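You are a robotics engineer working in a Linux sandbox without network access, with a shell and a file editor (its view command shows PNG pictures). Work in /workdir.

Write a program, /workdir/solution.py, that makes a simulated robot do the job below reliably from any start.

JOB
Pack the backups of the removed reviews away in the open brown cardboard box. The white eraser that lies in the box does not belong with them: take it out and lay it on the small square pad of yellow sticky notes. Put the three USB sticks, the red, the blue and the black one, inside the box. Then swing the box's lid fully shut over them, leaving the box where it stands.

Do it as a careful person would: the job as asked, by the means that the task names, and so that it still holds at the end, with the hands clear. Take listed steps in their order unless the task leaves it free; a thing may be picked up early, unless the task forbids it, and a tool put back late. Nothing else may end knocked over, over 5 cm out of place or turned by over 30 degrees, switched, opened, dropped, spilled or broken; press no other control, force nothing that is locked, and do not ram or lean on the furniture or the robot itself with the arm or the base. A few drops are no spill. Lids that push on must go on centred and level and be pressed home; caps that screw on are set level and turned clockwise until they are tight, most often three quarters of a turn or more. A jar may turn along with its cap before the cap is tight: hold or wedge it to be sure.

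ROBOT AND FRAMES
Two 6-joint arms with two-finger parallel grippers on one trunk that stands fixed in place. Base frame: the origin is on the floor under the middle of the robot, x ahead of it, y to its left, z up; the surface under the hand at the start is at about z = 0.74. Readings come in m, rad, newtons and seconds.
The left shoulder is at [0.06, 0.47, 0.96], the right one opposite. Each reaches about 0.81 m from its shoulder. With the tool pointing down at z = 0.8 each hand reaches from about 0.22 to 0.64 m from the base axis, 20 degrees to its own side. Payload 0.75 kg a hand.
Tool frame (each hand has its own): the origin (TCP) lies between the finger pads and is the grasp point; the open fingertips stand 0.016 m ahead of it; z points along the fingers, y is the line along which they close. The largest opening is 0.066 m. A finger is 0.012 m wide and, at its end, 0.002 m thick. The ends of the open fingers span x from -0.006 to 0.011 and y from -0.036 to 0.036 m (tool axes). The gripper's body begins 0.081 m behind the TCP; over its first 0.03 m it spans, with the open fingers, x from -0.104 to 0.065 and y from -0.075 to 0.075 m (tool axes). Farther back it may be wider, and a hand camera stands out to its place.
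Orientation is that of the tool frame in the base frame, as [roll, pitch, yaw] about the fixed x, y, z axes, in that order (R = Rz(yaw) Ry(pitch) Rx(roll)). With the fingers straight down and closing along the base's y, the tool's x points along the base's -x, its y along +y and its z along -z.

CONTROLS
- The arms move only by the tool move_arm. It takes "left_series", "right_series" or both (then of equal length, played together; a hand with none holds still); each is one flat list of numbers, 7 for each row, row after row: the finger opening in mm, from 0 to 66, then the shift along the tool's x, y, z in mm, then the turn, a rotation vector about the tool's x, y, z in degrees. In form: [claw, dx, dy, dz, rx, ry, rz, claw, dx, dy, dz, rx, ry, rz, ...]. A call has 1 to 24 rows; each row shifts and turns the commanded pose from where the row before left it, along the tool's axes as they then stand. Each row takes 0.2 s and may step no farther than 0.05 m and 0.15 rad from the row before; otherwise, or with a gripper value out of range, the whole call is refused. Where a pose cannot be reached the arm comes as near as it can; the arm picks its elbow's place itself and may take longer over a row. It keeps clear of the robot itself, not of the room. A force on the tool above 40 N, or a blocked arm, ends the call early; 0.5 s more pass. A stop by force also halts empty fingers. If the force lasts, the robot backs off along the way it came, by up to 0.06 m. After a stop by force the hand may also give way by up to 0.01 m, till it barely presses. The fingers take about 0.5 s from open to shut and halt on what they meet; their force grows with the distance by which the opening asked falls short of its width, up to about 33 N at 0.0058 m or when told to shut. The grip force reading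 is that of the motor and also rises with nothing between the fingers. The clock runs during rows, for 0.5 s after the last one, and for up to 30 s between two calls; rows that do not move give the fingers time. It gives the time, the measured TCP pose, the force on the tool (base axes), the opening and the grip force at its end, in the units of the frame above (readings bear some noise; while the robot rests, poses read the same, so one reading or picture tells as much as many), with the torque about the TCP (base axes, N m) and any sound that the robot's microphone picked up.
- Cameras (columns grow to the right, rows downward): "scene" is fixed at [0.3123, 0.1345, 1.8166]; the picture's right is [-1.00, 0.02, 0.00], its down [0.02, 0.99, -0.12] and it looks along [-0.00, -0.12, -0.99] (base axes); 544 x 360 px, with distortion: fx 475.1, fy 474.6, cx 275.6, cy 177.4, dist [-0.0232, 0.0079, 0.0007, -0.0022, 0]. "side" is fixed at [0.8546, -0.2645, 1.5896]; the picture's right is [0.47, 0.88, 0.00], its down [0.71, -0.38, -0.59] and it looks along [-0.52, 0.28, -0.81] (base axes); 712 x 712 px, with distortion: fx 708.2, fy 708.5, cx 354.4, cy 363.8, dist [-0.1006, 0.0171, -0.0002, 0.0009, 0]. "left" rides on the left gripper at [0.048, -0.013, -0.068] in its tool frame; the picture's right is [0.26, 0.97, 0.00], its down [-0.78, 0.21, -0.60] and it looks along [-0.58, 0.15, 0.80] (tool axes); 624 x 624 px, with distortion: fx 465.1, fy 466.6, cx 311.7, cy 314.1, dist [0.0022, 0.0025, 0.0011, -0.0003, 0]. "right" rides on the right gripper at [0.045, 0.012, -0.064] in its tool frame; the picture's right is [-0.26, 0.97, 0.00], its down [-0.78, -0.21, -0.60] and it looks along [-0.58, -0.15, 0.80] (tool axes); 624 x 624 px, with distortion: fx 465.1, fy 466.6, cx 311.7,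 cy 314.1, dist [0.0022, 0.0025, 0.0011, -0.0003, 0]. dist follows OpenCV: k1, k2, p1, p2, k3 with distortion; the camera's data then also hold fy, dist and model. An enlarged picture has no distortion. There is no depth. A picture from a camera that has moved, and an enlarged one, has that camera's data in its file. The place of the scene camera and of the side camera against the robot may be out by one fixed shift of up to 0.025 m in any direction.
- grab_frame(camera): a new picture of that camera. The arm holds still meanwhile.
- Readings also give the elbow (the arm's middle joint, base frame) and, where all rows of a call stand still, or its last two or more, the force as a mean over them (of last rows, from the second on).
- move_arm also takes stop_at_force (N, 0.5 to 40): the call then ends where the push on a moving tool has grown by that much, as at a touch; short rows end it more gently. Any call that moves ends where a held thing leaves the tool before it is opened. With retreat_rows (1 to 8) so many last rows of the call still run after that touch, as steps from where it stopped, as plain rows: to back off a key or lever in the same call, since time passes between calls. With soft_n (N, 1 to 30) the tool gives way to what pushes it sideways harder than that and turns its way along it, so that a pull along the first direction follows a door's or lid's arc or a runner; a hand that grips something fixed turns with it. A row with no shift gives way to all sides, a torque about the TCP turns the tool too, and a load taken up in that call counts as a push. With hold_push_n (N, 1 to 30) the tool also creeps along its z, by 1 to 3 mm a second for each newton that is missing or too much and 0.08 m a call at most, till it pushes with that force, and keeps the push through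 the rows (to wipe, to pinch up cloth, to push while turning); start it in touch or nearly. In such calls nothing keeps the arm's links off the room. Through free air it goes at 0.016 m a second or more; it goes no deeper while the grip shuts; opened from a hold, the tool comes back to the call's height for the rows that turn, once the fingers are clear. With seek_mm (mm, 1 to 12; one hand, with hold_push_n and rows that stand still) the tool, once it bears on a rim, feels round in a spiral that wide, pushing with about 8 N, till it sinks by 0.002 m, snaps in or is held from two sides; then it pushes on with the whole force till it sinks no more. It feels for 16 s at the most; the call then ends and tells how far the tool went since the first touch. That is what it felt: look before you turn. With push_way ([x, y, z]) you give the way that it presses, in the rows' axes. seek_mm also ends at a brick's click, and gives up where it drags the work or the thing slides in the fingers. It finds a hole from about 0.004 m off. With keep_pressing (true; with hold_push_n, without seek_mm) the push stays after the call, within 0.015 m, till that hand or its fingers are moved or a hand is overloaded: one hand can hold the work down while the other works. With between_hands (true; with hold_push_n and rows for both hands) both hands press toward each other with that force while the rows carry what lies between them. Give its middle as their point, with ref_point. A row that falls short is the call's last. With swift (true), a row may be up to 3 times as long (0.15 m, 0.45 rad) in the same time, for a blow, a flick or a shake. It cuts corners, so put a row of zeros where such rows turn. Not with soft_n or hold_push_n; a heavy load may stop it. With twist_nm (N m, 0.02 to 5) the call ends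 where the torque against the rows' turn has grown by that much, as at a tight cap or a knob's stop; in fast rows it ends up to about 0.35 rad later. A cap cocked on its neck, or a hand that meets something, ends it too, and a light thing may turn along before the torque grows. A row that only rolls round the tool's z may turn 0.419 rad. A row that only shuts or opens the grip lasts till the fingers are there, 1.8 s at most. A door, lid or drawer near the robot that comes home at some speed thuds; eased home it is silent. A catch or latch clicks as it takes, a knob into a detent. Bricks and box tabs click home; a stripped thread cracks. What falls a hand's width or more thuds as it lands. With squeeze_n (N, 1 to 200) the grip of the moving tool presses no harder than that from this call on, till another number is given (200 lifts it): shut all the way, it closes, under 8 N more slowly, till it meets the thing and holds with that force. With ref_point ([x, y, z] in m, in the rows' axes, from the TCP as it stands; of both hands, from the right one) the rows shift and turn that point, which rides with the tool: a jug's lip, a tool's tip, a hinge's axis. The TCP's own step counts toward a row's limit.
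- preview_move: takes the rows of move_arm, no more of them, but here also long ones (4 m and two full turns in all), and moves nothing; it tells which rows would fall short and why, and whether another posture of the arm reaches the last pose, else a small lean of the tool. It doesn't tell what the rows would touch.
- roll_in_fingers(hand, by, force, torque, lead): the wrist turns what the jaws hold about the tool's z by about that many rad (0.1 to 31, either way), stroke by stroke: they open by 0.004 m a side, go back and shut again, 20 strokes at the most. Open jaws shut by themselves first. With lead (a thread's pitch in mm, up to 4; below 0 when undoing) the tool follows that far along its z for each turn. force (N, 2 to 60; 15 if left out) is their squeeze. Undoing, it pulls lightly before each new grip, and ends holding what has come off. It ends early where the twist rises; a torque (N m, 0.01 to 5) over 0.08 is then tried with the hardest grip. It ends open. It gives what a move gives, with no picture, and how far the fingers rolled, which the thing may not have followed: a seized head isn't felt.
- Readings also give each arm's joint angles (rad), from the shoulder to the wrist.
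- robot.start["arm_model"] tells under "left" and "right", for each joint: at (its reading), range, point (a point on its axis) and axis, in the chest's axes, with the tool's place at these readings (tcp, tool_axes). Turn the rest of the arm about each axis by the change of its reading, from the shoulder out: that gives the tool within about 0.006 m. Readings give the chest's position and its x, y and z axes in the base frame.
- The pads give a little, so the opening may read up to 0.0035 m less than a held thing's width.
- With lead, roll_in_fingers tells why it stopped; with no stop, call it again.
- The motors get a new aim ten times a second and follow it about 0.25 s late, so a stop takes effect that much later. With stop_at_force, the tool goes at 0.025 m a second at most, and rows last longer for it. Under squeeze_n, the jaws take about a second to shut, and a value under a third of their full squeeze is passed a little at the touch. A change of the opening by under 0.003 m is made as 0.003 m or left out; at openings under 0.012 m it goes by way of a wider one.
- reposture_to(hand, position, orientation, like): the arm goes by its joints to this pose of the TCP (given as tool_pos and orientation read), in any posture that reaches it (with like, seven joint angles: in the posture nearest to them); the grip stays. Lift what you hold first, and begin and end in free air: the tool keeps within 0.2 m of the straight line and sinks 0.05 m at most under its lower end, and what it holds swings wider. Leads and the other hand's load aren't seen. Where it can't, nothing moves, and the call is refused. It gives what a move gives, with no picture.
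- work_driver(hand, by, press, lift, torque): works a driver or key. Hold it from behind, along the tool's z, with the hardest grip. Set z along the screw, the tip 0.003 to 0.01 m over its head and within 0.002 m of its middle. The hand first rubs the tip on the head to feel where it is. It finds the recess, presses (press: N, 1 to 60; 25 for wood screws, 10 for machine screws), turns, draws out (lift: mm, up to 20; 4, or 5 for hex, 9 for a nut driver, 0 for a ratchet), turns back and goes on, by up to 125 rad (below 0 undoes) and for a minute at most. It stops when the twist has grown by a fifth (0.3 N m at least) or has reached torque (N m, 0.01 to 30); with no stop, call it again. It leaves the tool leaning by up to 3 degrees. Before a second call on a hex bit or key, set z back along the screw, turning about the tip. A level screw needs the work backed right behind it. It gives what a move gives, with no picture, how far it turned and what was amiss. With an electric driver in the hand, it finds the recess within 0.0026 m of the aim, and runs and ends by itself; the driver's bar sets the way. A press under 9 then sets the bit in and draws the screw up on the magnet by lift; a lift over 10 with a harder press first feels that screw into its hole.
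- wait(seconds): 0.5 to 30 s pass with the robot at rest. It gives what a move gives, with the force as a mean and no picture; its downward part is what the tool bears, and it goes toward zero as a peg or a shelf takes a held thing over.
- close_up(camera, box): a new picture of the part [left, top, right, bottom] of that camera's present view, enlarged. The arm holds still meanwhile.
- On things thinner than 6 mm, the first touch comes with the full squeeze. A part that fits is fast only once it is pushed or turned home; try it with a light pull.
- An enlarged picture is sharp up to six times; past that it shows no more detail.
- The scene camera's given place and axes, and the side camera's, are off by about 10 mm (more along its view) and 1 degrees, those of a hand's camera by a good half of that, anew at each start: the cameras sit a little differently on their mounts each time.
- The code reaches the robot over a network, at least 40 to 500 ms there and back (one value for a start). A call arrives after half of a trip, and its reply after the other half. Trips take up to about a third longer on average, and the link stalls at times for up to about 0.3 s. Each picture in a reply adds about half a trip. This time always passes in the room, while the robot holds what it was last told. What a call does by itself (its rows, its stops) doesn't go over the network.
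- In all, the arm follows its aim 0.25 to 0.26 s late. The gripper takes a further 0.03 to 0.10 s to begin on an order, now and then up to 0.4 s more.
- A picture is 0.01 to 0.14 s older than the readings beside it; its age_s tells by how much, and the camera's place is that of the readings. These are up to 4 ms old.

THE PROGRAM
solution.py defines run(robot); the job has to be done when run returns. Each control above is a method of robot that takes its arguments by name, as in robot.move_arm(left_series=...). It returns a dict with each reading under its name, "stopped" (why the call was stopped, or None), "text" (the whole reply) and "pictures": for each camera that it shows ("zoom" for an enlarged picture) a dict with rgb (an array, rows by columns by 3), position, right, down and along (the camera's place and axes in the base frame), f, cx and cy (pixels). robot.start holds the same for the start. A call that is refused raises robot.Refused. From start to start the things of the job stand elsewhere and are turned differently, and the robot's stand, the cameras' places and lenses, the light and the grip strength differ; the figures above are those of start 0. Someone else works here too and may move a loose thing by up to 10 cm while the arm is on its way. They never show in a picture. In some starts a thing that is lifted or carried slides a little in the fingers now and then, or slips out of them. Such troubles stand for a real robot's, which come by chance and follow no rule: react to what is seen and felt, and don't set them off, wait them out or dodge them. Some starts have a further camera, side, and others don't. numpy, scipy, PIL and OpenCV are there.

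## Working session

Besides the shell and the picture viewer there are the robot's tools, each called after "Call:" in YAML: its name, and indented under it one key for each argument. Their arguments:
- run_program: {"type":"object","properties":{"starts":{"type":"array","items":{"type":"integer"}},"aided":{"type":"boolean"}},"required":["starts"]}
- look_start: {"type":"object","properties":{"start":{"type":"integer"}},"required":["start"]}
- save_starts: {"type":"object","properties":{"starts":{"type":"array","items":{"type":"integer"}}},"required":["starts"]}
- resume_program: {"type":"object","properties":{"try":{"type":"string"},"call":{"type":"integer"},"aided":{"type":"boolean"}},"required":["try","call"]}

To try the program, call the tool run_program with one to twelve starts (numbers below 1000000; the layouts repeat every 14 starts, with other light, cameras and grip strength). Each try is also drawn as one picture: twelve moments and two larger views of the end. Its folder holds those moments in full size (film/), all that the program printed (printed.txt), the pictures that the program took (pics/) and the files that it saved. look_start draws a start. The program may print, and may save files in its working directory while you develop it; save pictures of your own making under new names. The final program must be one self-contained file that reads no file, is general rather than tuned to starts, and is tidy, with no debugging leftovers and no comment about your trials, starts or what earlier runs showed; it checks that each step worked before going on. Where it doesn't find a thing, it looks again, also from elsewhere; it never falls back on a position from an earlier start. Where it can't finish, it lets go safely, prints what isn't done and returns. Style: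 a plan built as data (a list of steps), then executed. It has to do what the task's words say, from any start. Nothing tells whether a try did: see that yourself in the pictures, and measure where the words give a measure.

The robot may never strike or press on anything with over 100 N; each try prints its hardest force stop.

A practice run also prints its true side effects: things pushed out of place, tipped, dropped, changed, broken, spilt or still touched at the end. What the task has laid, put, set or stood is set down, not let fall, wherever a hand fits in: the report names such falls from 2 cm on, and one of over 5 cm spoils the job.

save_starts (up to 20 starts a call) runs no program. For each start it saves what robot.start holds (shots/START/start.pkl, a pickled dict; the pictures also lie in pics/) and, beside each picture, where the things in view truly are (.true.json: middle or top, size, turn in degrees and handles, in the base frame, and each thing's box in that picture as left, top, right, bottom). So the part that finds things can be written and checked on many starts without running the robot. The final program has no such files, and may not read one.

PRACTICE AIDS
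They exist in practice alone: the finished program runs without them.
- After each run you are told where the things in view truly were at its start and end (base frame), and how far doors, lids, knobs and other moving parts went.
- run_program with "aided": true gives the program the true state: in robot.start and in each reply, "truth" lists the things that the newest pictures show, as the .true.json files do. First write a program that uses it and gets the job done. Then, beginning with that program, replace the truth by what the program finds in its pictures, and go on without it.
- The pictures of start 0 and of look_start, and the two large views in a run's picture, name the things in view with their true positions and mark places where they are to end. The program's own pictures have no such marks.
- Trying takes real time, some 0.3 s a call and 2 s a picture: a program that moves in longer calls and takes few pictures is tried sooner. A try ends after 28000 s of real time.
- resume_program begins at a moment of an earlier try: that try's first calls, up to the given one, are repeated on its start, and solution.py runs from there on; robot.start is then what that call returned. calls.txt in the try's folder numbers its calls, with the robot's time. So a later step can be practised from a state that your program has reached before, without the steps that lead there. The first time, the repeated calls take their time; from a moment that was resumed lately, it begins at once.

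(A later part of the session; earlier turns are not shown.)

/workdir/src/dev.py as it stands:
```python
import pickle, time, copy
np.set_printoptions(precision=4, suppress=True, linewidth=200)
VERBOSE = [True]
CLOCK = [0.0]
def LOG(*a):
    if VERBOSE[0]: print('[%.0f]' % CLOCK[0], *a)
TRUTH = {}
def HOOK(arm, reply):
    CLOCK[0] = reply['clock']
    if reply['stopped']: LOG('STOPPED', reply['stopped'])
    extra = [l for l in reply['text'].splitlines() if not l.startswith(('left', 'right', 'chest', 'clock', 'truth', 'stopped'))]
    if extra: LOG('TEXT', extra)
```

```bash
cd /workdir && ls && cat build.py && cat src/10_core.py
```

```text
boxm.py
build.py
camfit.pkl
col.py
errm.py
fing0.py
fing1.py
fing2.py
fit0.py
fr.py
geo.py
lib.py
mont.py
pics
runs
shots
show1.py
solution.py
src
start0
t1.py
t2.py
t3.py
tab.py
v
import sys,glob,re
# usage: build.py dev|final [tail files...]   (dev keeps the lines that end in #DEV)
mode=sys.argv[1];tail=sys.argv[2:]
files=sorted(glob.glob('src/[1-5]0_*.py'))+(tail or sorted(glob.glob('src/[6-9]0_*.py')))
s=''.join(open(f).read() for f in files)
if mode=='final':s=''.join(l for l in s.splitlines(True) if not l.rstrip().endswith('#DEV'))
else:s+='\n'+open('src/dev.py').read()
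open('solution.py' if mode!='lib' else 'lib.py','w').write(s)
"""Clear the eraser out of the cardboard box, pack the three USB sticks and shut the lid.

The outlines of the box and the small things are fitted in the pictures.  One filter
keeps their places together with the errors of the arms and the cameras, so every
picture also calibrates the robot.  Grips, set-downs and paths are chosen by their
clearance, and the job itself is the list of steps in PLAN at the end of the file.
"""
import itertools

import cv2
import numpy as np
from scipy.spatial.transform import Rotation

# ---------------------------------------------------------------- sizes (m, rad)

DESK = 0.74
HANDS = ("left", "right")
STICKS = ("red stick", "blue stick", "black stick")
SIZE = {"eraser": (0.062, 0.022, 0.012), "pad": (0.076, 0.076, 0.010), "box": (0.172, 0.130, 0.074),
        **{name: (0.044, 0.018, 0.009) for name in STICKS}}
PLUG = 0.014                              # a stick's plug stands out this far from its coloured body
WALL, FLOOR = 0.003, 0.004                # thickness of the box's walls and floor
HINGE = np.array([0.0, 0.0665, 0.077])    # in the box's frame, whose x runs along the hinge
LID = ((-0.086, -0.134, -0.002), (0.086, 0.0, 0.0))         # corners, in the frame of the hinge
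FLAP = ((-0.0763, -0.132, -0.019), (0.0763, -0.130, 0.0))
LID_OPEN = np.radians(105)
TIP = np.array([0.004, 0.0, 0.016])       # midway between the fingertips, in the tool frame
UP = np.array([0.0, 0.0, 1.0])


class Failed(Exception):
    """A step did not work; the text says what was seen or felt."""


# ---------------------------------------------------------------- geometry

def turn(vector):
    """Rotation matrices for rotation vectors."""
    vector = np.asarray(vector, float)
    return cv2.Rodrigues(vector)[0] if vector.ndim == 1 else Rotation.from_rotvec(vector).as_matrix()


def about(axis, angle):
    """Rotation matrices about the coordinate axis 0, 1 or 2."""
    matrix = np.zeros(np.shape(angle) + (3, 3))
    i, j = (axis + 1) % 3, (axis + 2) % 3
    matrix[..., axis, axis] = 1
    matrix[..., i, i] = matrix[..., j, j] = np.cos(angle)
    matrix[..., j, i] = np.sin(angle)
    matrix[..., i, j] = -np.sin(angle)
    return matrix


def pose(position=(0, 0, 0), rotation=np.eye(3)):
    """4 x 4 poses from positions and rotation matrices."""
    position = np.asarray(position, float)
    out = np.zeros(np.broadcast_shapes(position.shape[:-1], rotation.shape[:-2]) + (4, 4))
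    out[..., :3, :3], out[..., :3, 3], out[..., 3, 3] = rotation, position, 1
    return out


def shift(six):
    """The pose for a shift and a rotation vector."""
    return pose(six[:3], turn(six[3:]))


def moved(frame, offset):
    """The poses, shifted along the base's axes."""
    return pose(frame[..., :3, 3] + offset, frame[..., :3, :3])


def inverse(frame):
    back = np.swapaxes(frame[..., :3, :3], -1, -2)
    return pose(-(back @ frame[..., :3, 3:])[..., 0], back)


def apply(frame, points):
    return np.asarray(points) @ np.swapaxes(frame[..., :3, :3], -1, -2) + frame[..., None, :3, 3]


def length(vectors):
    return np.linalg.norm(vectors, axis=-1)


def rotation_vector(matrix):
    return Rotation.from_matrix(matrix).as_rotvec()


def wrap(angle, period=2 * np.pi):
    return (angle + period / 2) % period - period / 2


def cuboid(low, high):
    return np.array(list(itertools.product(*zip(low, high))), float)


def upright(size):
    """The lowest and highest corner of a cuboid that stands on its frame's origin."""
    return (-size[0] / 2, -size[1] / 2, 0.0), (size[0] / 2, size[1] / 2, size[2])


def lid_frame(angle):
    """The hinge's frame in that of the box, with the lid so far open."""
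    return pose(HINGE, about(0, -np.asarray(angle)))


def finger_corners(opening):
    """The eight corners of the tapering end of each finger, in the tool frame."""
    one = np.vstack([cuboid((-0.0012, 0.0002), (0.0088, 0.0017)), cuboid((-0.0212, 0.006), (0.020, 0.026))])
    one = np.c_[one + (0, opening / 2), np.repeat([TIP[2], -0.04], 4)]
    return np.vstack([one, one * (1, -1, 1)])


class Chain:
    """Kinematics of one arm, in closed form.  Angles count about the base's own senses."""

    def __init__(self, start, hand):
        model = start["arm_model"][hand]
        points = np.array(model["point"])
        upper, fore = points[3] - points[1], points[5] - points[3]
        self.shoulder = points[1] + start["chest position"]
        self.upper, self.fore, self.palm = length(upper), length(fore), length(model["tcp"] - points[5])
        self.reach = self.upper + self.fore
        crank = np.arccos(upper[2] / self.upper) - model["at"][1]
        limits = np.delete(model["range"], 2, axis=0) + np.array([0, crank, -crank, 0, 0, 0])[:, None]
        self.low, self.high = limits[:, 0] + 0.2, limits[:, 1] - 0.2

    def wrist(self, tool):
        """From the shoulder to the wrist."""
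        return tool[..., :3, 3] - self.palm * tool[..., :3, 2] - self.shoulder

    def solve(self, tool):
        """Joint angles for tool poses, elbow up."""
        wrist = self.wrist(tool)
        span = np.clip(length(wrist), 0.05, self.reach - 1e-5)
        azimuth = np.arctan2(wrist[..., 1], wrist[..., 0])
        slope = np.arctan2(length(wrist[..., :2]), wrist[..., 2])
        rise = np.arccos((self.upper ** 2 + span ** 2 - self.fore ** 2) / (2 * self.upper * span))
        drop = np.arccos((self.fore ** 2 + span ** 2 - self.upper ** 2) / (2 * self.fore * span))
        m = np.swapaxes(about(2, azimuth) @ about(1, slope + drop), -1, -2) @ tool[..., :3, :3]
        return np.stack([azimuth, slope - rise, rise + drop, np.arctan2(m[..., 1, 2], m[..., 0, 2]),
                         np.arccos(np.clip(m[..., 2, 2], -1, 1)), np.arctan2(m[..., 2, 1], -m[..., 2, 0])], -1)

    def links(self, q):
        """Poses of the forearm and the wrist link, both at the wrist's middle, and of the tool."""
        upper = about(2, q[..., 0]) @ about(1, q[..., 1])
        fore = upper @ about(1, q[..., 2]) @ about(2, q[..., 3])
        palm = fore @ about(1, q[..., 4])
        wrist = self.shoulder + self.upper * upper[..., 2] + self.fore * fore[..., 2]
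        return pose(wrist, fore), pose(wrist, palm), pose(wrist + self.palm * palm[..., 2], palm @ about(2, q[..., 5]))

    def tool(self, q):
        return self.links(q)[2]

    def strain(self, q):
        """How far the angles lie outside the range in which the arm works well; 0 inside it."""
        low = np.maximum(self.low, (-1.9, -1.0, 0.30, -1.5, 0.35, -np.pi))
        high = np.minimum(self.high, (1.9, np.pi, 2.6, 1.5, np.pi, np.pi))
        return (np.maximum(low - q, 0) + np.maximum(q - high, 0)).sum(-1)
```

```bash
cd /workdir && cat src/20_vision.py && cat src/dev.py
```

```text
# ---------------------------------------------------------------- pictures

def desk_colour(rgb):
    """The colour of the white desk: that of the bright, nearly grey pixels."""
    pixels = rgb[::4, ::4].reshape(-1, 3) + 4.0
    level = pixels.mean(1)
    greyish = (level > np.percentile(level, 60)) & (pixels.max(1) < 1.35 * pixels.min(1))
    return np.median(pixels[greyish] if greyish.sum() > 50 else pixels, axis=0)


class View:
    """One picture: the pose that its camera reports, its lens and its colours."""

    def __init__(self, camera, picture, cast=None):
        self.camera = camera
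        axes = np.stack([picture["right"], picture["down"], picture["along"]], 1)
        self.read = pose(picture["position"], Rotation.from_matrix(axes).as_matrix())
        focal = picture["f"], picture.get("fy", picture["f"])
        self.lens = np.array([[focal[0], 0, picture["cx"]], [0, focal[1], picture["cy"]], [0, 0, 1]])
        self.dist = np.array(picture.get("dist", np.zeros(5)), float)
        white = desk_colour(picture["rgb"])
        self.cast = white / white.mean() if cast is None else cast
        image = (cv2.GaussianBlur(picture["rgb"], (0, 0), 0.6) + np.float32(4)) / np.float32(self.cast)
        self.image = image / np.float32(max(np.percentile(image[::4, ::4].mean(2), 85), 150))
        self.size = np.array(image.shape[1::-1])
        self.hidden = np.zeros(image.shape[:2], np.uint8)
        self.evidence_cache = {}

    def project(self, points):
        """Pixels of points given in the camera's frame."""
        x, y = np.moveaxis(points[..., :2] / np.maximum(points[..., 2:], 0.005), -1, 0)
        k1, k2, p1, p2 = self.dist[:4]
        r2 = x * x + y * y
        near = r2 < 1.5
        gain = 1 + near * (k1 * r2 + k2 * r2 * r2)
        u = x * gain + near * (2 * p1 * x * y + p2 * (r2 + 2 * x * x))
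        v = y * gain + near * (p1 * (r2 + 2 * y * y) + 2 * p2 * x * y)
        return np.stack([u, v], -1) * self.lens.diagonal()[:2] + self.lens[:2, 2]

    def on_level(self, camera, pixels, height):
        """Where the rays through the pixels meet a level plane."""
        rays = cv2.undistortPoints(np.asarray(pixels, float).reshape(-1, 1, 2), self.lens, self.dist)[:, 0]
        rays = np.c_[rays, np.ones(len(rays))] @ camera[:3, :3].T
        return camera[:3, 3] + rays * (height - camera[2, 3]) / np.minimum(rays[:, 2:], -1e-3)

    def paint(self, corners, scale=1.0):
        """A mask of the convex parts, eight corner pixels each."""
        mask = np.zeros(np.int32(self.size[::-1] * scale), np.uint8)
        for part in np.clip(corners * scale, -3e4, 3e4).reshape(-1, 8, 2):
            cv2.fillConvexPoly(mask, cv2.convexHull(np.int32(part * 16)), 1, shift=4)
        return mask

    def evidence(self, name):
        """For each pixel: 1 where it has the thing's colour, -1 where not, 0 where it cannot be told."""
        if name not in self.evidence_cache:
            red, green, blue = np.moveaxis(self.image, 2, 0)
            warm, gold, level = np.log(red / green), np.log(green / blue), (red + green + blue) / 3
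            brown = np.minimum(np.minimum((warm - 0.12) / 0.07, (gold - 0.17) / 0.09), (gold - 0.55 * warm) / 0.05)
            tests = {
                "box": lambda: [brown],
                "pad": lambda: [(gold - 0.17) / 0.08, (0.14 + 0.05 * gold - warm) / 0.04, (level - 0.35) / 0.1],
                "eraser": lambda: [(0.24 - gold) / 0.08, (gold + 0.15) / 0.05, (0.3 - warm) / 0.1, (level - 0.24) / 0.08],
                "red stick": lambda: [(warm - 0.33) / 0.15, (0.55 * warm - gold) / 0.08],
                "blue stick": lambda: [(-gold - 0.16) / 0.08, (0.05 - warm) / 0.08],
                "black stick": lambda: [(0.48 - level) / 0.12, (0.26 - gold) / 0.08, (gold + 0.2) / 0.08, (0.3 - warm) / 0.1],
                "fingers": lambda: [(0.45 - level) / 0.2, np.maximum(-brown, (0.22 - level) / 0.05)],
            }
            found = np.clip(np.min(tests[name](), axis=0), -1, 1)
            if name == "box":
                found[(level < 0.15) | ((level < 0.42) & (found < 0))] = 0
            self.evidence_cache[name] = found
        return np.float32(self.evidence_cache[name] * (self.hidden == 0))


def outline(corners):
    """Points along the outline of a union of convex parts: their edges' ends, shares of the way, normals."""
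    hulls = [cv2.convexHull(np.float32(corners[k:k + 8]), returnPoints=False)[:, 0] + k
             for k in range(0, len(corners), 8)]
    spacing = np.clip(np.ptp(corners, axis=0).max() / 25, 1.5, 8)
    rows = []
    for hull in hulls:
        others = [np.float32(corners[other]) for other in hulls if other is not hull]
        for i, j in zip(hull, np.roll(hull, -1)):
            edge = corners[j] - corners[i]
            count = int(min(length(edge) / spacing, 80))
            normal = np.array([edge[1], -edge[0]]) / max(length(edge), 1e-6)
            normal *= np.sign(normal @ (corners[i] - corners[hull].mean(0)))
            for share in (np.arange(count) + 0.5) / max(count, 1):
                outside = tuple(corners[i] + share * edge + 2 * normal)
                if all(cv2.pointPolygonTest(other, outside, False) < 0 for other in others):
                    rows.append((i, j, share, *normal))
    rows = np.array(rows).reshape(-1, 5)
    return rows[:, :2].astype(int), rows[:, 2:3], rows[:, 3:]


def match_edges(view, evidence, corners, span):
    """Seeks the thing's edge across its expected outline, up to span pixels to either side."""
    ends, share, normal = outline(corners)
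    if not len(ends):
        return ends, normal, normal

    def across(image, points, steps):
        grid = np.float32(points[:, None] + steps[:, None] * normal[:, None])
        return cv2.remap(image, grid[..., 0], grid[..., 1], cv2.INTER_LINEAR, borderValue=0)

    points = corners[ends[:, 0]] * (1 - share) + corners[ends[:, 1]] * share
    width = int(np.clip(span // 3, 3, 8))
    steps = np.arange(-span, span + 1.0)
    sums = np.cumsum(across(evidence, points, np.arange(-span - width - 1, span + width + 1.0)), axis=1)
    inside = (sums[:, width:-width - 1] - sums[:, :-2 * width - 1]) / width
    outside = (sums[:, width + 1:-width] - sums[:, 2 * width + 1:]) / width
    score = (inside + outside) * (inside > 0.35) * (outside > 0.35) * (1 - 0.3 * (steps / span) ** 2)
    points = points + normal * steps[score.argmax(1), None]
    profile = across(view.image, points, np.arange(-3.0, 4))
    contrast = profile[:, 0] - profile[:, -1]
    inner = np.einsum("nkc,nc->nk", profile - profile[:, -1:], contrast) / ((contrast ** 2).sum(1, keepdims=True) + 1e-6)
    points += normal * (np.clip(inner, 0, 1).sum(1, keepdims=True) - 3.5)
    good = (score.max(1) > 0.8) & (points > 4).all(1) & (points < view.size - 5).all(1)
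    return ends[good], points[good], normal[good]


def count_visible(evidence, corners):
    """The number of outline points at which the picture can tell the thing from its ground."""
    ends, share, normal = outline(corners)
    if not len(ends):
        return 0
    points = corners[ends[:, 0]] * (1 - share) + corners[ends[:, 1]] * share
    grid = np.float32(np.stack([points - 3 * normal, points + 3 * normal]))
    inside, outside = cv2.remap(evidence, grid[..., 0], grid[..., 1], cv2.INTER_NEAREST, borderValue=0)
    return int(((inside != 0) & (outside < 0)).sum())


def edge_errors(corners, matches):
    """How many pixels the model's edges lie outside the matched ones."""
    ends, points, normal = matches
    edge = corners[ends[:, 1]] - corners[ends[:, 0]]
    across = edge[:, ::-1] * (1, -1) / length(edge)[:, None]
    return ((corners[ends[:, 0]] - points) * across).sum(1) * np.sign((across * normal).sum(1))


def fit_outline(view, evidence, draw, mean, cov, first, span):
    """Finds the parameters for which draw() gives the outline in the picture.

    They have the prior mean and cov, and the search begins at the corner pixels first.
    Returns them, their covariance, the number of edge points that fit and the update's chi-square.
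    """
    root = np.linalg.cholesky(cov + 1e-12 * np.eye(len(mean)))
    z, corners = np.zeros(len(mean)), first
    spans = [span]
    while spans[-1] > 4:
        spans.append(max(int(spans[-1] * 0.6), 4))
    for span in spans + [4]:
        matches = match_edges(view, evidence, corners, span)
        if len(matches[0]) < 8:
            return mean, cov, 0, 0.0
        corners = draw(mean + root @ z)
        slopes = [(draw(mean + root @ (z + 1e-3 * e)) - corners) / 1e-3 for e in np.eye(len(z))]
        errors = edge_errors(corners, matches)
        jacobian = np.stack([edge_errors(corners + 1e-3 * s, matches) - errors for s in slopes], 1) / 1e-3
        scale, step = span / 5, np.zeros(len(z))
        noise = scale * max(1.0, len(errors) / 30) ** 0.5
        weight = np.ones(len(errors))
        for _ in range(8):
            information = jacobian.T @ (jacobian * weight[:, None]) / noise ** 2 + np.eye(len(z))
            step = -np.linalg.solve(information, jacobian.T @ (weight * errors) / noise ** 2 + z)
            weight = 1 / (1 + ((errors + jacobian @ step) / scale) ** 2)
        z = z + step
        corners = draw(mean + root @ z)
    fitting = int((np.abs(edge_errors(corners, matches)) < 1.5).sum())
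    return mean + root @ z, root @ np.linalg.inv(information) @ root.T, fitting, float(z @ z)


def best_shift(view, evidence, corners, span):
    """The shift of at most span pixels at which the parts cover the most evidence, and that amount."""
    scale = 0.25 if np.ptp(corners, axis=0).max() > 150 else 0.5
    mask = np.float32(view.paint(corners, scale))
    small = cv2.resize(evidence, mask.shape[::-1], interpolation=cv2.INTER_AREA)
    pad = int(span * scale)
    cover = cv2.matchTemplate(np.pad(small, pad), mask, cv2.TM_CCORR)
    _, amount, _, place = cv2.minMaxLoc(cover)
    return (np.array(place) - pad) / scale, amount / scale ** 2

import pickle, time, copy
np.set_printoptions(precision=4, suppress=True, linewidth=200)
VERBOSE = [True]
CLOCK = [0.0]
def LOG(*a):
    if VERBOSE[0]: print('[%.0f]' % CLOCK[0], *a)
TRUTH = {}
def HOOK(arm, reply):
    CLOCK[0] = reply['clock']
    if reply['stopped']: LOG('STOPPED', reply['stopped'])
    extra = [l for l in reply['text'].splitlines() if not l.startswith(('left', 'right', 'chest', 'clock', 'truth', 'stopped'))]
    if extra: LOG('TEXT', extra)
```

```bash
cd /workdir && cat src/30_world.py
```

```text
# ---------------------------------------------------------------- what is known

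# Standard deviations of: joint offsets, the shift and turn of the arm's foot, those of the hand.
ARM_ERROR = np.r_[0.02, 0.015, 0.02, 0.04, 0.045, 0.05, [0.005] * 3, [0.006] * 3, [0.0025] * 3, [0.005] * 3]
FIXED_CAMERA_ERROR = np.r_[0.015, 0.015, 0.02, [0.018] * 3]
MOUNT_ERROR = np.r_[[0.005] * 3, [0.006] * 3]
PICTURE_ERROR = np.r_[[0.0005] * 3, [0.002] * 3]


class World:
    """A Kalman filter over the errors of arms and cameras and the places of the things.

    A thing's state is x, y, yaw and, for the box, the lid's angle, else the height of its foot.
    """

    def __init__(self, start):
        self.mean, self.cov, self.slots = np.zeros(0), np.zeros((0, 0)), {}
        self.chain = {hand: Chain(start, hand) for hand in HANDS}
        self.fixed = [camera for camera in ("scene", "side") if camera in start["pictures"]]
        self.cast, self.read_mount, self.mount = {}, {}, {}
        for camera, picture in start["pictures"].items():
            view = View(camera, picture)
            self.cast[camera] = view.cast
            if camera in HANDS:
                self.read_mount[camera] = self.mount[camera] = inverse(read_tool(start, camera)) @ view.read
                self.begin(camera, np.zeros(18), ARM_ERROR)
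            else:
                self.begin(camera, np.zeros(6), FIXED_CAMERA_ERROR)

    def begin(self, name, mean, sigma):
        """Starts the estimate of something afresh."""
        if name not in self.slots:
            self.slots[name] = len(self.mean) + np.arange(len(mean))
            self.mean, self.cov = np.r_[self.mean, mean], np.pad(self.cov, (0, len(mean)))
        slot = self.slots[name]
        self.mean[slot], self.cov[slot, :], self.cov[:, slot] = mean, 0, 0
        self.loosen(name, sigma)

    def loosen(self, name, sigma):
        self.cov[self.slots[name], self.slots[name]] += np.square(sigma)

    def forget(self, name):
        self.slots.pop(name, None)

    def __contains__(self, name):
        return name in self.slots

    def __getitem__(self, name):
        return self.mean[self.slots[name]].copy()

    def frame(self, name, state=None):
        """The pose of a thing's foot."""
        x, y, yaw, last = self[name] if state is None else state
        return pose((x, y, DESK if name == "box" else DESK + last), about(2, yaw))

    def corners(self, name, state=None):
        """The corners of a thing's convex parts."""
        state = self[name] if state is None else state
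        points = cuboid(*upright(SIZE[name]))
        if name == "box":
            points = np.vstack([points, apply(lid_frame(state[3]), np.vstack([cuboid(*LID), cuboid(*FLAP)]))])
        return apply(self.frame(name, state), points)

    def in_box(self, point, margin=0.0):
        local = apply(inverse(self.frame("box")), [(*point[:2], DESK)])[0]
        return bool((np.abs(local[:2]) < np.array(SIZE["box"][:2]) / 2 - margin).all())

    def foot(self, hand, error):
        shoulder = self.chain[hand].shoulder
        return pose(shoulder) @ shift(error[6:12]) @ pose(-shoulder)

    def true_tool(self, hand, read, error=None):
        """Where the tool truly is when it reads so."""
        chain, error = self.chain[hand], self[hand] if error is None else error
        q = chain.solve(read)
        plain, offset = chain.tool(np.stack([q, q + error[:6]]))
        return self.foot(hand, error) @ offset @ inverse(plain) @ read @ shift(error[12:])

    def joints(self, hand, tool):
        """The joint angles, as they would read, at which the tool truly has these poses."""
        error = self[hand]
        return self.chain[hand].solve(inverse(self.foot(hand, error)) @ tool @ inverse(shift(error[12:]))) - error[:6]

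    def links(self, hand, q):
        """True poses of forearm, wrist link and tool at these joint readings."""
        error = self[hand]
        fore, palm, tool = (self.foot(hand, error) @ link for link in self.chain[hand].links(q + error[:6]))
        return fore, palm, tool @ shift(error[12:])

    def strain(self, hand, q):
        """How far joint readings lie outside the arm's good range, as read or in truth."""
        chain = self.chain[hand]
        return np.maximum(chain.strain(q), chain.strain(q + self[hand][:6] * (0, 0, 1, 0, 0, 0)))

    def camera(self, view, error=None):
        """The true pose of the camera that took a picture."""
        name = view.camera
        if name in HANDS:
            return self.true_tool(name, view.read @ inverse(self.read_mount[name]), error) @ self.mount[name]
        return view.read @ shift(self[name] if error is None else error)

    def pixels(self, view, points):
        return view.project(apply(inverse(self.camera(view)), points))

    def fit_mount(self, view, opening):
        """Finds where a hand's camera sits from the outline of the fingers.  Tells whether it did."""
        def draw(error):
            return view.project(apply(inverse(self.read_mount[view.camera] @ shift(error)), finger_corners(opening)))

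        evidence, first = view.evidence("fingers"), draw(np.zeros(6))
        first = first + best_shift(view, evidence, first, 80)[0]
        error, _, fitting, _ = fit_outline(view, evidence, draw, np.zeros(6), np.diag(MOUNT_ERROR ** 2), first, 40)
        if fitting >= 60:
            self.mount[view.camera] = self.read_mount[view.camera] @ shift(error)
        return fitting >= 60

    def evidence(self, view, name, inside):
        """The thing's evidence, without what the box hides of things inside or outside it."""
        if name == "box" or "box" not in self:
            return view.evidence(name)
        box = self.pixels(view, self.corners("box"))
        hidden = view.paint(box[8:] if inside else box)
        if inside:
            hidden |= 1 - view.paint(np.repeat(box[1:8:2], 2, axis=0))
        reach = 3 + 2 * int(np.ptp(box, axis=0).max() / 60)
        return view.evidence(name) * (cv2.dilate(hidden, np.ones((reach, reach), np.uint8)) == 0)

    def floor_at(self, point, name):
        """The height over the desk of what a thing at this point lies on."""
        if "box" in self and self.in_box(point):
            return FLOOR
        if name != "pad" and "pad" in self and length(point[:2] - self["pad"][:2]) < SIZE["pad"][0] / 2:
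            return SIZE["pad"][2]
        return 0.0

    def candidates(self, view, name):
        """States of the blobs that have the thing's colour and size, best first."""
        camera, size, found = self.camera(view), np.array(SIZE[name]), []
        for inside in (False, True):
            mask = np.uint8(self.evidence(view, name, inside) > 0.1)
            mask = cv2.morphologyEx(mask, cv2.MORPH_CLOSE, np.ones((3, 3), np.uint8))
            contours, family = cv2.findContours(mask, cv2.RETR_CCOMP, cv2.CHAIN_APPROX_SIMPLE)
            for k, contour in enumerate(contours):
                if family[0, k, 3] >= 0 or cv2.contourArea(contour) < 20:
                    continue
                hull = cv2.convexHull(contour)[:, 0]
                rim = view.on_level(camera, hull, DESK + inside * FLOOR + size[2] / 2)[:, :2]
                middle, sides, angle = cv2.minAreaRect(np.float32(rim * 1000))
                middle, yaw = np.array(middle) / 1000, np.radians(angle + 90 * (sides[1] > sides[0]))
                ratio = np.sort(sides)[::-1] / 1000 / size[:2]
                solid = cv2.contourArea(contour) / cv2.contourArea(hull)
                if (0.75 < ratio[0] < 1.4 and 0.45 < ratio[1] < 1.2 + 1.4 * size[2] / size[1] and solid > 0.6
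                        and within_reach(middle) and inside == ("box" in self and self.in_box(middle))):
                    found.append((length(np.log(ratio)), np.r_[middle, yaw, self.floor_at(middle, name)]))
        return [state for _, state in sorted(found, key=lambda entry: entry[0])]

    def spot(self, view, name, near=None):
        """Looks for a small thing anywhere in a picture, nearest to a point first.  Tells whether it is there."""
        states = self.candidates(view, name)
        if near is not None:
            states.sort(key=lambda state: length(state[:2] - near[:2]))
        for state in states[:4]:
            kept = self.mean.copy(), self.cov.copy(), dict(self.slots)
            self.begin(name, state, (0.02, 0.02, 0.3, 0.0005))
            if self.fuse(view, name, span=6 if view.camera in self.fixed else 12):
                return True
            self.mean, self.cov, self.slots = kept
        return False

    def box_guess(self, views, lid):
        """The box's state that covers the brown best in all the pictures; the first one gives its place."""
        point, best = self.brown_spot(views[0]), (-np.inf, None)
        if point is None:
            return None
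        camera = self.camera(views[0])
        for yaw in np.radians(np.arange(0, 360, 6)):
            state, score = np.r_[point[:2], yaw, lid], 0.0
            for view in views:
                corners = self.pixels(view, self.corners("box", state))
                offset, cover = best_shift(view, view.evidence("box"), corners, 0.22 * view.lens[0, 0])
                score += cover / max(np.maximum(view.evidence("box"), 0).sum(), 1000)
                if view is views[0]:
                    ends = view.on_level(camera, [corners.mean(0), corners.mean(0) + offset], DESK + 0.09)
                    state[:2] += (ends[1] - ends[0])[:2]
            best = max(best, (score, state), key=lambda entry: entry[0])
        return best[1]

    def brown_spot(self, view):
        """The middle of the largest patch of cardboard within reach, or None."""
        _, _, stats, middles = cv2.connectedComponentsWithStats(np.uint8(view.evidence("box") > 0.3))
        camera = self.camera(view)
        for k in 1 + np.argsort(-stats[1:, cv2.CC_STAT_AREA])[:5]:
            point = view.on_level(camera, middles[k], DESK + 0.08)[0]
            area = stats[k, cv2.CC_STAT_AREA] * (length(point - camera[:3, 3]) / view.lens[0, 0]) ** 2
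            if area > 0.006 and within_reach(point):
                return point
        return None

    def fuse_box(self, view, span=0):
        """Takes in the box's outline, which may lie up to span pixels from where it is expected."""
        first = self.pixels(view, self.corners("box"))
        if span:
            first = first + best_shift(view, view.evidence("box"), first, span)[0]
        return self.fuse(view, "box", first, 24 if view.camera in HANDS else 8)

    def fuse(self, view, name, first=None, span=12):
        """Fits a thing's outline in a picture and takes it in.  Tells whether it agreed with the estimate."""
        slots = np.r_[self.slots[view.camera], self.slots[name]]
        count = len(self.slots[view.camera])
        lookup = {}

        def draw(x):
            key = x[:count].tobytes()
            if key not in lookup:
                lookup[key] = self.camera(view, x[:count])
            return view.project(apply(inverse(lookup[key] @ shift(x[-6:])), self.corners(name, x[count:-6])))

        mean, prior = np.r_[self.mean[slots], np.zeros(6)], self.cov[np.ix_(slots, slots)]
        cov = np.diag(np.r_[np.zeros(len(slots)), PICTURE_ERROR ** 2])
        cov[:-6, :-6] = prior
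        first = draw(mean) if first is None else first
        evidence = self.evidence(view, name, name != "box" and "box" in self and self.in_box(self[name]))
        fitted, cov, fitting, chi_square = fit_outline(view, evidence, draw, mean, cov, first, span)
        visible = count_visible(evidence, draw(fitted))
        LOG("fuse", view.camera, name, fitting, visible, round(chi_square, 1))  #DEV
        if fitting < max(14, 0.5 * visible) or chi_square > 40:
            return False
        gain = np.linalg.solve(prior + 1e-12 * np.eye(len(slots)), self.cov[slots]).T
        self.mean += gain @ (fitted - mean)[:-6]
        self.cov -= gain @ (prior - cov[:-6, :-6]) @ gain.T
        self.cov = (self.cov + self.cov.T) / 2
        return True


def read_tool(reply, hand):
    return pose(reply[hand + "_tool_pos"], Rotation.from_euler("xyz", reply[hand + "_orientation"]).as_matrix())


def within_reach(point):
    return 0.15 < point[0] < 0.72 and abs(point[1]) < 0.62
```

```bash
cd /workdir && cat src/40_plan.py && cat src/50_arm.py
```

```text
# ---------------------------------------------------------------- clearance

def skin(corners, spacing):
    """Points over the surface of a block with eight corners, given in mm or as cuboid() orders them."""
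    block = np.reshape(corners, (2, 2, 2, 3))
    counts = [2 + int(length(np.diff(block, axis=k)).max() / spacing) for k in range(3)]
    grid = np.stack(np.meshgrid(*[np.linspace(0, 1, n) for n in counts], indexing="ij"), -1).reshape(-1, 3)
    grid = grid[((grid == 0) | (grid == 1)).any(1)]
    return np.einsum("ni,nj,nk,ijkc->nc", *np.stack([1 - grid.T, grid.T], -1), block)


def taper(front, back, spacing):
    """The skin between two rectangles, each (x0, x1, y0, y1, z) in mm."""
    corners = [(x, y, end[4]) for end in (front, back) for x in end[:2] for y in end[2:4]]
    return skin(np.array(corners) / 1000, spacing)


FINGER = np.vstack([taper((-1.2, 8.8, 0.2, 1.7, 16), (-21, 20, 6, 26, -40), 0.009),
                    taper((-24, 24, 6, 27, -47), (-28, 28, 6, 28, -56), 0.015),
                    taper((-21, 21, 6, 27, -64), (-21, 21, 6, 27, -75), 0.025)])
GRIPPER = np.vstack([taper((-19, 19, -76, 76, -75), (-27, 27, -76, 76, -98), 0.012),
                     taper((-40, 40, -20, 20, -95), (-30, 30, -24, 24, -135), 0.018),
                     taper((-106, -50, -27, 27, -90), (-106, -35, -27, 27, -145), 0.018)])
WRIST_LINK = taper((-30, 30, -32, 32, 70), (-20, 20, -32, 32, -20), 0.018)
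FOREARM = np.vstack([taper((-25, 25, -32, 32, 15), (-25, 25, -32, 32, -110), 0.018),
                     taper((-18, 18, -18, 18, -120), (-18, 18, -18, 18, -280), 0.019)])
PLATFORM = ((-0.3, -0.7, 0.70), (0.20, 0.7, 0.86))


def block_distance(points, low, high):
    """Signed distance of points from a block along the axes."""
    low, high = np.float32(low), np.float32(high)
    x, y, z = (np.abs(points[..., k] - (low[k] + high[k]) / 2) - (high[k] - low[k]) / 2 for k in range(3))
    outside = np.sqrt(np.maximum(x, 0) ** 2 + np.maximum(y, 0) ** 2 + np.maximum(z, 0) ** 2)
    return outside + np.minimum(np.maximum(np.maximum(x, y), z), 0)


def wall_distance(points):
    """Signed distance from the box's four walls, for points in its frame."""
    x, y = (np.abs(points[..., k]) - (SIZE["box"][k] - WALL) / 2 for k in range(2))
    flat = np.abs(np.hypot(np.maximum(x, 0), np.maximum(y, 0)) + np.minimum(np.maximum(x, y), 0)) - WALL / 2
    above = points[..., 2] - SIZE["box"][2]
    return np.hypot(np.maximum(flat, 0), np.maximum(above, 0)) + np.minimum(np.maximum(flat, above), 0)


def full_size(name):
    """A thing's size, with room for a stick's plug at either end."""
    return np.array(SIZE[name]) + (2 * PLUG * (name in STICKS), 0, 0)


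def seen_from(frame, points):
    return apply(np.float32(inverse(frame)), points)


class Room:
    """Measures how near one arm, and what it holds, comes to the things round it."""

    def __init__(self, world, hand, held=None, grip=None, ignore=()):
        self.world, self.hand = world, hand
        lens = world.mount[hand] @ pose((0, 0, -0.012))
        self.gripper = np.vstack([GRIPPER, apply(lens, skin(cuboid([-0.009] * 3, [0.009] * 3), 0.012))])
        self.load = np.zeros((0, 3)) if held is None else apply(grip, skin(cuboid(*upright(full_size(held))), 0.012))
        self.things = [name for name in ("eraser", "pad") + STICKS if name in world and name != held and name not in ignore]

    def points(self, q, opening):
        """Points of the load and fingers, and of the rest of the arm."""
        fore, palm, tool = map(np.float32, self.world.links(self.hand, q))
        finger = FINGER + np.multiply.outer(np.broadcast_to(opening, q.shape[:-1]) / 2, (0, 1, 0))[..., None, :]
        near = [apply(tool, np.float32(part)) for part in (self.load, finger, finger * (1, -1, 1))]
        far = [apply(frame, np.float32(part)) for frame, part in ((tool, self.gripper), (palm, WRIST_LINK), (fore, FOREARM))]
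        return np.concatenate(near, -2), np.concatenate(far, -2)

    def gaps(self, q, opening, lid=None):
        """The least distances from the box's walls, from its lid, and from everything else."""
        near, far = self.points(q, opening)
        both, box = np.concatenate([near, far], -2), self.world.frame("box")
        walls = wall_distance(seen_from(box, both)).min(-1)
        local = seen_from(box @ lid_frame(self.world["box"][3] if lid is None else lid), both)
        cover = np.minimum(block_distance(local, *LID), block_distance(local, *FLAP)).min(-1)
        rest = np.minimum(far[..., 2].min(-1) - DESK - 0.02, block_distance(both[..., ::3, :], *PLATFORM).min(-1) - 0.01)
        position = near[..., 0, :]
        for name in self.things:
            if (length(position - self.world.frame(name)[:3, 3]) < 0.15).any():
                local = seen_from(self.world.frame(name), near)
                rest = np.minimum(rest, block_distance(local, *upright(full_size(name))).min(-1))
        return np.stack([walls, cover, rest], -1)

    def height(self, q, opening):
        """How high the lowest point of fingers and load is over the desk."""
        return self.points(q, opening)[0][..., 2].min(-1) - DESK


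def crowding(gap):
    """The cost of coming so near to something."""
    return np.exp(-np.maximum(gap, 0) / 0.004) * 10 + np.exp(-np.maximum(gap, 0) / 0.015) * 2 + np.maximum(-gap, 0) * 4000


def minimise(cost, low, high, quick=None, start=None):
    """Searches a box of parameters by rounds of sampling.  quick is a cheap part of the cost, to sift by."""
    random = np.random.default_rng(0)
    low, high = np.array(low, float), np.array(high, float)
    if start is None:
        pool = random.uniform(low, high, (6000, len(low)))
        pool = pool[np.argsort(quick(pool))[:260]] if quick else pool[:260]
    else:
        pool = np.clip(start + random.normal(0, 0.02, (40, len(low))) * (high - low) * (np.arange(40) > 0)[:, None], low, high)
    costs = cost(pool)
    for spread in (0.12, 0.09, 0.07, 0.05, 0.04, 0.03, 0.02, 0.015, 0.01)[0 if start is None else 5:]:
        elite = np.argsort(costs)[:max(3, int(spread * 130))]
        pool, costs = pool[elite], costs[elite]
        young = pool[random.integers(len(pool), size=500)]
        young = np.clip(young + random.normal(0, spread, young.shape) * (high - low), low, high)
        young = young[np.argsort(quick(young) + random.exponential(3, 500))[:70]] if quick else young[:70]
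        pool, costs = np.vstack([pool, young]), np.r_[costs, cost(young)]
    return pool[costs.argmin()], costs.min()


def plan_path(room, begin, end, opening):
    """Joint angles from begin to end, by way of up to two corners, clear of things and no higher than need be."""
    world, hand, random = room.world, room.hand, np.random.default_rng(1)
    ends = np.stack([begin, end])
    tools = world.links(hand, ends)[2]
    at_ends = np.minimum(room.gaps(ends, opening).min(-1), room.height(ends, opening) - 0.03)

    def badness(corners):
        legs = []
        for a, b in zip(corners, corners[1:]):
            legs.append(np.linspace(a, b, 2 + int(np.abs((b - a) * (0.6, 0.6, 0.35, 0.2, 0.2, 0.08)).sum() / 0.02)))
        q = np.vstack(legs)
        tool = world.links(hand, q)[2]
        way = np.r_[0, np.cumsum(length(np.diff(apply(tool, [(0, 0, 0), (-0.08, 0, -0.1)]), axis=0)).max(-1))]
        wanted = np.minimum(0.035, np.minimum(at_ends[0] + 0.25 * way, at_ends[1] + 0.25 * (way[-1] - way)) - 0.003)
        gap = np.minimum(room.gaps(q, opening).min(-1), room.height(q, opening) - 0.03)
        short = np.maximum(wanted - gap, 0).max()
        return 60 * short + way[-1] + 0.05 * len(corners) + np.maximum(tool[:, 2, 3].max() - DESK - 0.15, 0), short

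    def corner(share):
        tool = world.links(hand, begin + share * (end - begin))[2]
        inward = world.chain[hand].shoulder[:2] - tool[:2, 3]
        offset = np.r_[inward / length(inward) * random.uniform(0, 0.09) + random.normal(0, 0.03, 2), 0]
        offset[2] = random.uniform(min(tools[:, 2, 3].min(), DESK + 0.2), DESK + 0.33) - tool[2, 3]
        return world.joints(hand, moved(tool, offset))

    best = [begin, end]
    cost, short = badness(best)
    for trial in range(600):
        if short <= 0 and (len(best) == 2 or trial > 90) or short < 0.006 and trial > 250:
            break
        if trial % 2 and trial > 40 and len(best) > 2:
            middle = [q + random.normal(0, 0.05, 6) for q in best[1:-1]]
        else:
            middle = [corner(share) for share in ([random.random()] if random.random() < 0.4 else random.uniform((0, 0.7), (0.3, 1)))]
        if max(world.strain(hand, q) for q in middle) == 0:
            trial_cost, trial_short = badness([begin, *middle, end])
            if trial_cost < cost:
                best, cost, short = [begin, *middle, end], trial_cost, trial_short
    LOG("path", len(best), "short %.4f" % short, "trials", trial)  #DEV
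    return best[1:]


def pointing_down(yaw, lean=(0.0, 0.0)):
    """Tool rotations with the fingers down and the wrist leaning toward the base's x and y by lean."""
    lean = np.asarray(lean, float)
    tilt = np.stack([-lean[..., 1], lean[..., 0], np.zeros(lean.shape[:-1])], -1)
    return turn(tilt) @ about(2, yaw) @ about(1, np.pi)


def plan_view(world, hand, points, distance, roll=None, lowest=DESK + 0.28):
    """Joint angles at which the hand's camera sees the points from above, clear of the fingers."""
    middle, mount = np.mean(points, axis=0), world.mount[hand]
    room = Room(world, hand) if "box" in world else None

    def joints(p):
        rotation = pointing_down(p[:, 0], p[:, 1:3])
        ray = np.c_[p[:, 3:5], np.ones(len(p))]
        aim = apply(mount, ray / length(ray)[:, None] * p[:, 5:6] * distance)
        return world.joints(hand, pose(middle - (rotation @ aim[..., None])[..., 0], rotation))

    def quick(p):
        q = joints(p)
        tool = world.links(hand, q)[2]
        seen = apply(inverse(tool @ mount), points)
        x, y = np.moveaxis(seen[..., :2] / np.maximum(seen[..., 2:], 0.01), -1, 0)
        outside = np.maximum(np.maximum(np.abs(x), np.abs(y)) - 0.58, 0) + np.maximum(np.minimum(np.abs(x) - 0.2, y + 0.28), 0)
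        sight = tool[:, :3, 3] + tool[:, :3, :3] @ mount[:3, 3] - middle
        return (100 * world.strain(hand, q) + 30 * outside.mean(-1) + 200 * np.maximum(lowest - tool[:, 2, 3], 0)
                + 100 * np.maximum(0.24 - tool[:, 0, 3], 0) + 6 * (length(sight[:, :2]) / length(sight)) ** 2
                + 2 * length(p[:, 1:3]) ** 2 + 3 * (p[:, 5] - 1) ** 2 + 3 * np.abs(q[:, 5] - (roll or 0)) * (0.1 if roll is None else 1))

    def cost(p):
        return quick(p) + (crowding(room.gaps(joints(p), 0.066).min(-1) - 0.03) if room and lowest < DESK + 0.27 else 0)

    return joints(minimise(cost, (-np.pi, -0.6, -0.6, -0.3, -0.5, 0.8), (np.pi, 0.6, 0.6, 0.3, 0.1, 1.6), quick)[0][None])[0]


# ---------------------------------------------------------------- moving

FRICTION = np.array([0.003, 0.014, 0.004, 0.003, 0.004, 0.004])    # each joint trails its command by about this
SAG = np.array([0.0, 0.007, 0.0, 0.0, 0.0, 0.0])


class Stopped(Failed):
    """The robot ended a move early."""


class Arm:
    """Drives one arm along paths of joint angles, allowing for the friction and softness of its joints."""

    def __init__(self, robot, world, hand):
        self.robot, self.world, self.hand, self.chain = robot, world, hand, world.chain[hand]
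        self.note(robot.start)
        self.aim, self.opening = self.read, 0.066
        self.sense, self.trim = np.zeros(6), np.zeros(6)
        self.goal = self.q

    def note(self, reply):
        self.read = read_tool(reply, self.hand)
        self.q = self.chain.solve(self.read)
        self.width = reply[self.hand + "_gripper_width"]
        self.force = np.array(reply.get(self.hand + "_mean force", reply[self.hand + "_ft_force"]))

    @property
    def tool(self):
        return self.world.true_tool(self.hand, self.read)

    def command(self, q):
        return self.chain.tool(q + FRICTION * self.sense - SAG + self.trim)

    def play(self, aims, still=0, **options):
        """Sends the commanded poses as rows."""
        aims = list(aims)
        aims += [aims[-1] if aims else self.aim] * still
        for first in range(0, len(aims), 24):
            series = []
            for aim in aims[first:first + 24]:
                step = inverse(self.aim) @ aim
                series += [1000 * self.opening, *(1000 * step[:3, 3]), *np.degrees(rotation_vector(step[:3, :3]))]
                self.aim = aim
            reply = self.robot.move_arm(**{self.hand + "_series": [float(value) for value in series]}, **options)
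            self.note(reply)
            HOOK(self, reply)  #DEV
            if reply["stopped"]:
                self.goal, self.aim = self.q, self.command(self.q)
                raise Stopped(reply["stopped"])

    def follow(self, path, pace=0.04, still=0):
        """Goes through the joint angles in one sweep that eases in and out, at most pace metres a row."""
        path = np.vstack([self.q, path])
        fine = np.vstack([np.linspace(a, b, 25)[1:] for a, b in zip(path, path[1:])])
        aims, before = [self.aim], self.q
        for q in fine:
            self.sense = np.clip(self.sense + (q - before) / 0.002, -1, 1)
            aims.append(self.command(q))
            before = q
        aims = np.array(aims)
        steps = inverse(aims[:-1]) @ aims[1:]
        effort = np.maximum(length(steps[:, :3, 3]) / pace, length(rotation_vector(steps[:, :3, :3])) / min(4 * pace, 0.13))
        effort = np.r_[0, np.cumsum(effort + 1e-9)]
        rows = int(np.ceil(effort[-1] + 1.2 * min(effort[-1] / 2, 1)))
        speed = np.minimum(np.minimum(np.arange(rows) + 1, rows - np.arange(rows)) / 2, 1) if rows > 2 else np.ones(rows)
        places = np.interp(np.cumsum(speed) / speed.sum() * effort[-1], effort, np.arange(len(effort)))
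        poses = []
        for place in places:
            k = min(int(place), len(steps) - 1)
            poses.append(aims[k] @ shift(np.r_[steps[k, :3, 3], rotation_vector(steps[k, :3, :3])] * (place - k)))
        self.goal = path[-1]
        self.play(poses, still)

    def miss(self):
        """How far the fingertips and the gripper's body are from where they should be."""
        marks = apply(self.chain.tool(np.stack([self.q, self.goal])), [TIP, (0, 0.07, -0.08), (0, -0.07, -0.08)])
        return marks[0] - marks[1]

    def settle(self, within=0.001):
        """Corrects what is left of the error, in free air."""
        for _ in range(5):
            if length(self.miss()).max() < within:
                break
            error = self.goal - self.q
            agreed = np.sign(error) * self.sense > 0.5
            self.trim += np.clip(error, -0.03, 0.03) * np.where(agreed, 0.9, 0.3)
            self.follow([self.goal], still=1)
        LOG("settle", _, np.round(self.miss()[0] * 1000, 1), np.round(self.trim * 1000))  #DEV

    def line(self, tool, pace=0.02):
        """Takes the tool straight to a true pose."""
        step = inverse(self.tool) @ tool
        six = np.r_[step[:3, 3], rotation_vector(step[:3, :3])]
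        self.follow(self.world.joints(self.hand, np.array([self.tool @ shift(six * k / 4) for k in range(1, 5)])), pace, 1)

    def travel(self, q, room, pace=0.04):
        """Goes round what is in the way to these joint angles."""
        for corner in plan_path(room, self.q, q, max(self.opening, self.width)):
            self.follow([corner], pace)

    def grip(self, opening, rows=3, **options):
        self.opening = opening
        self.play([], rows, **options)
```

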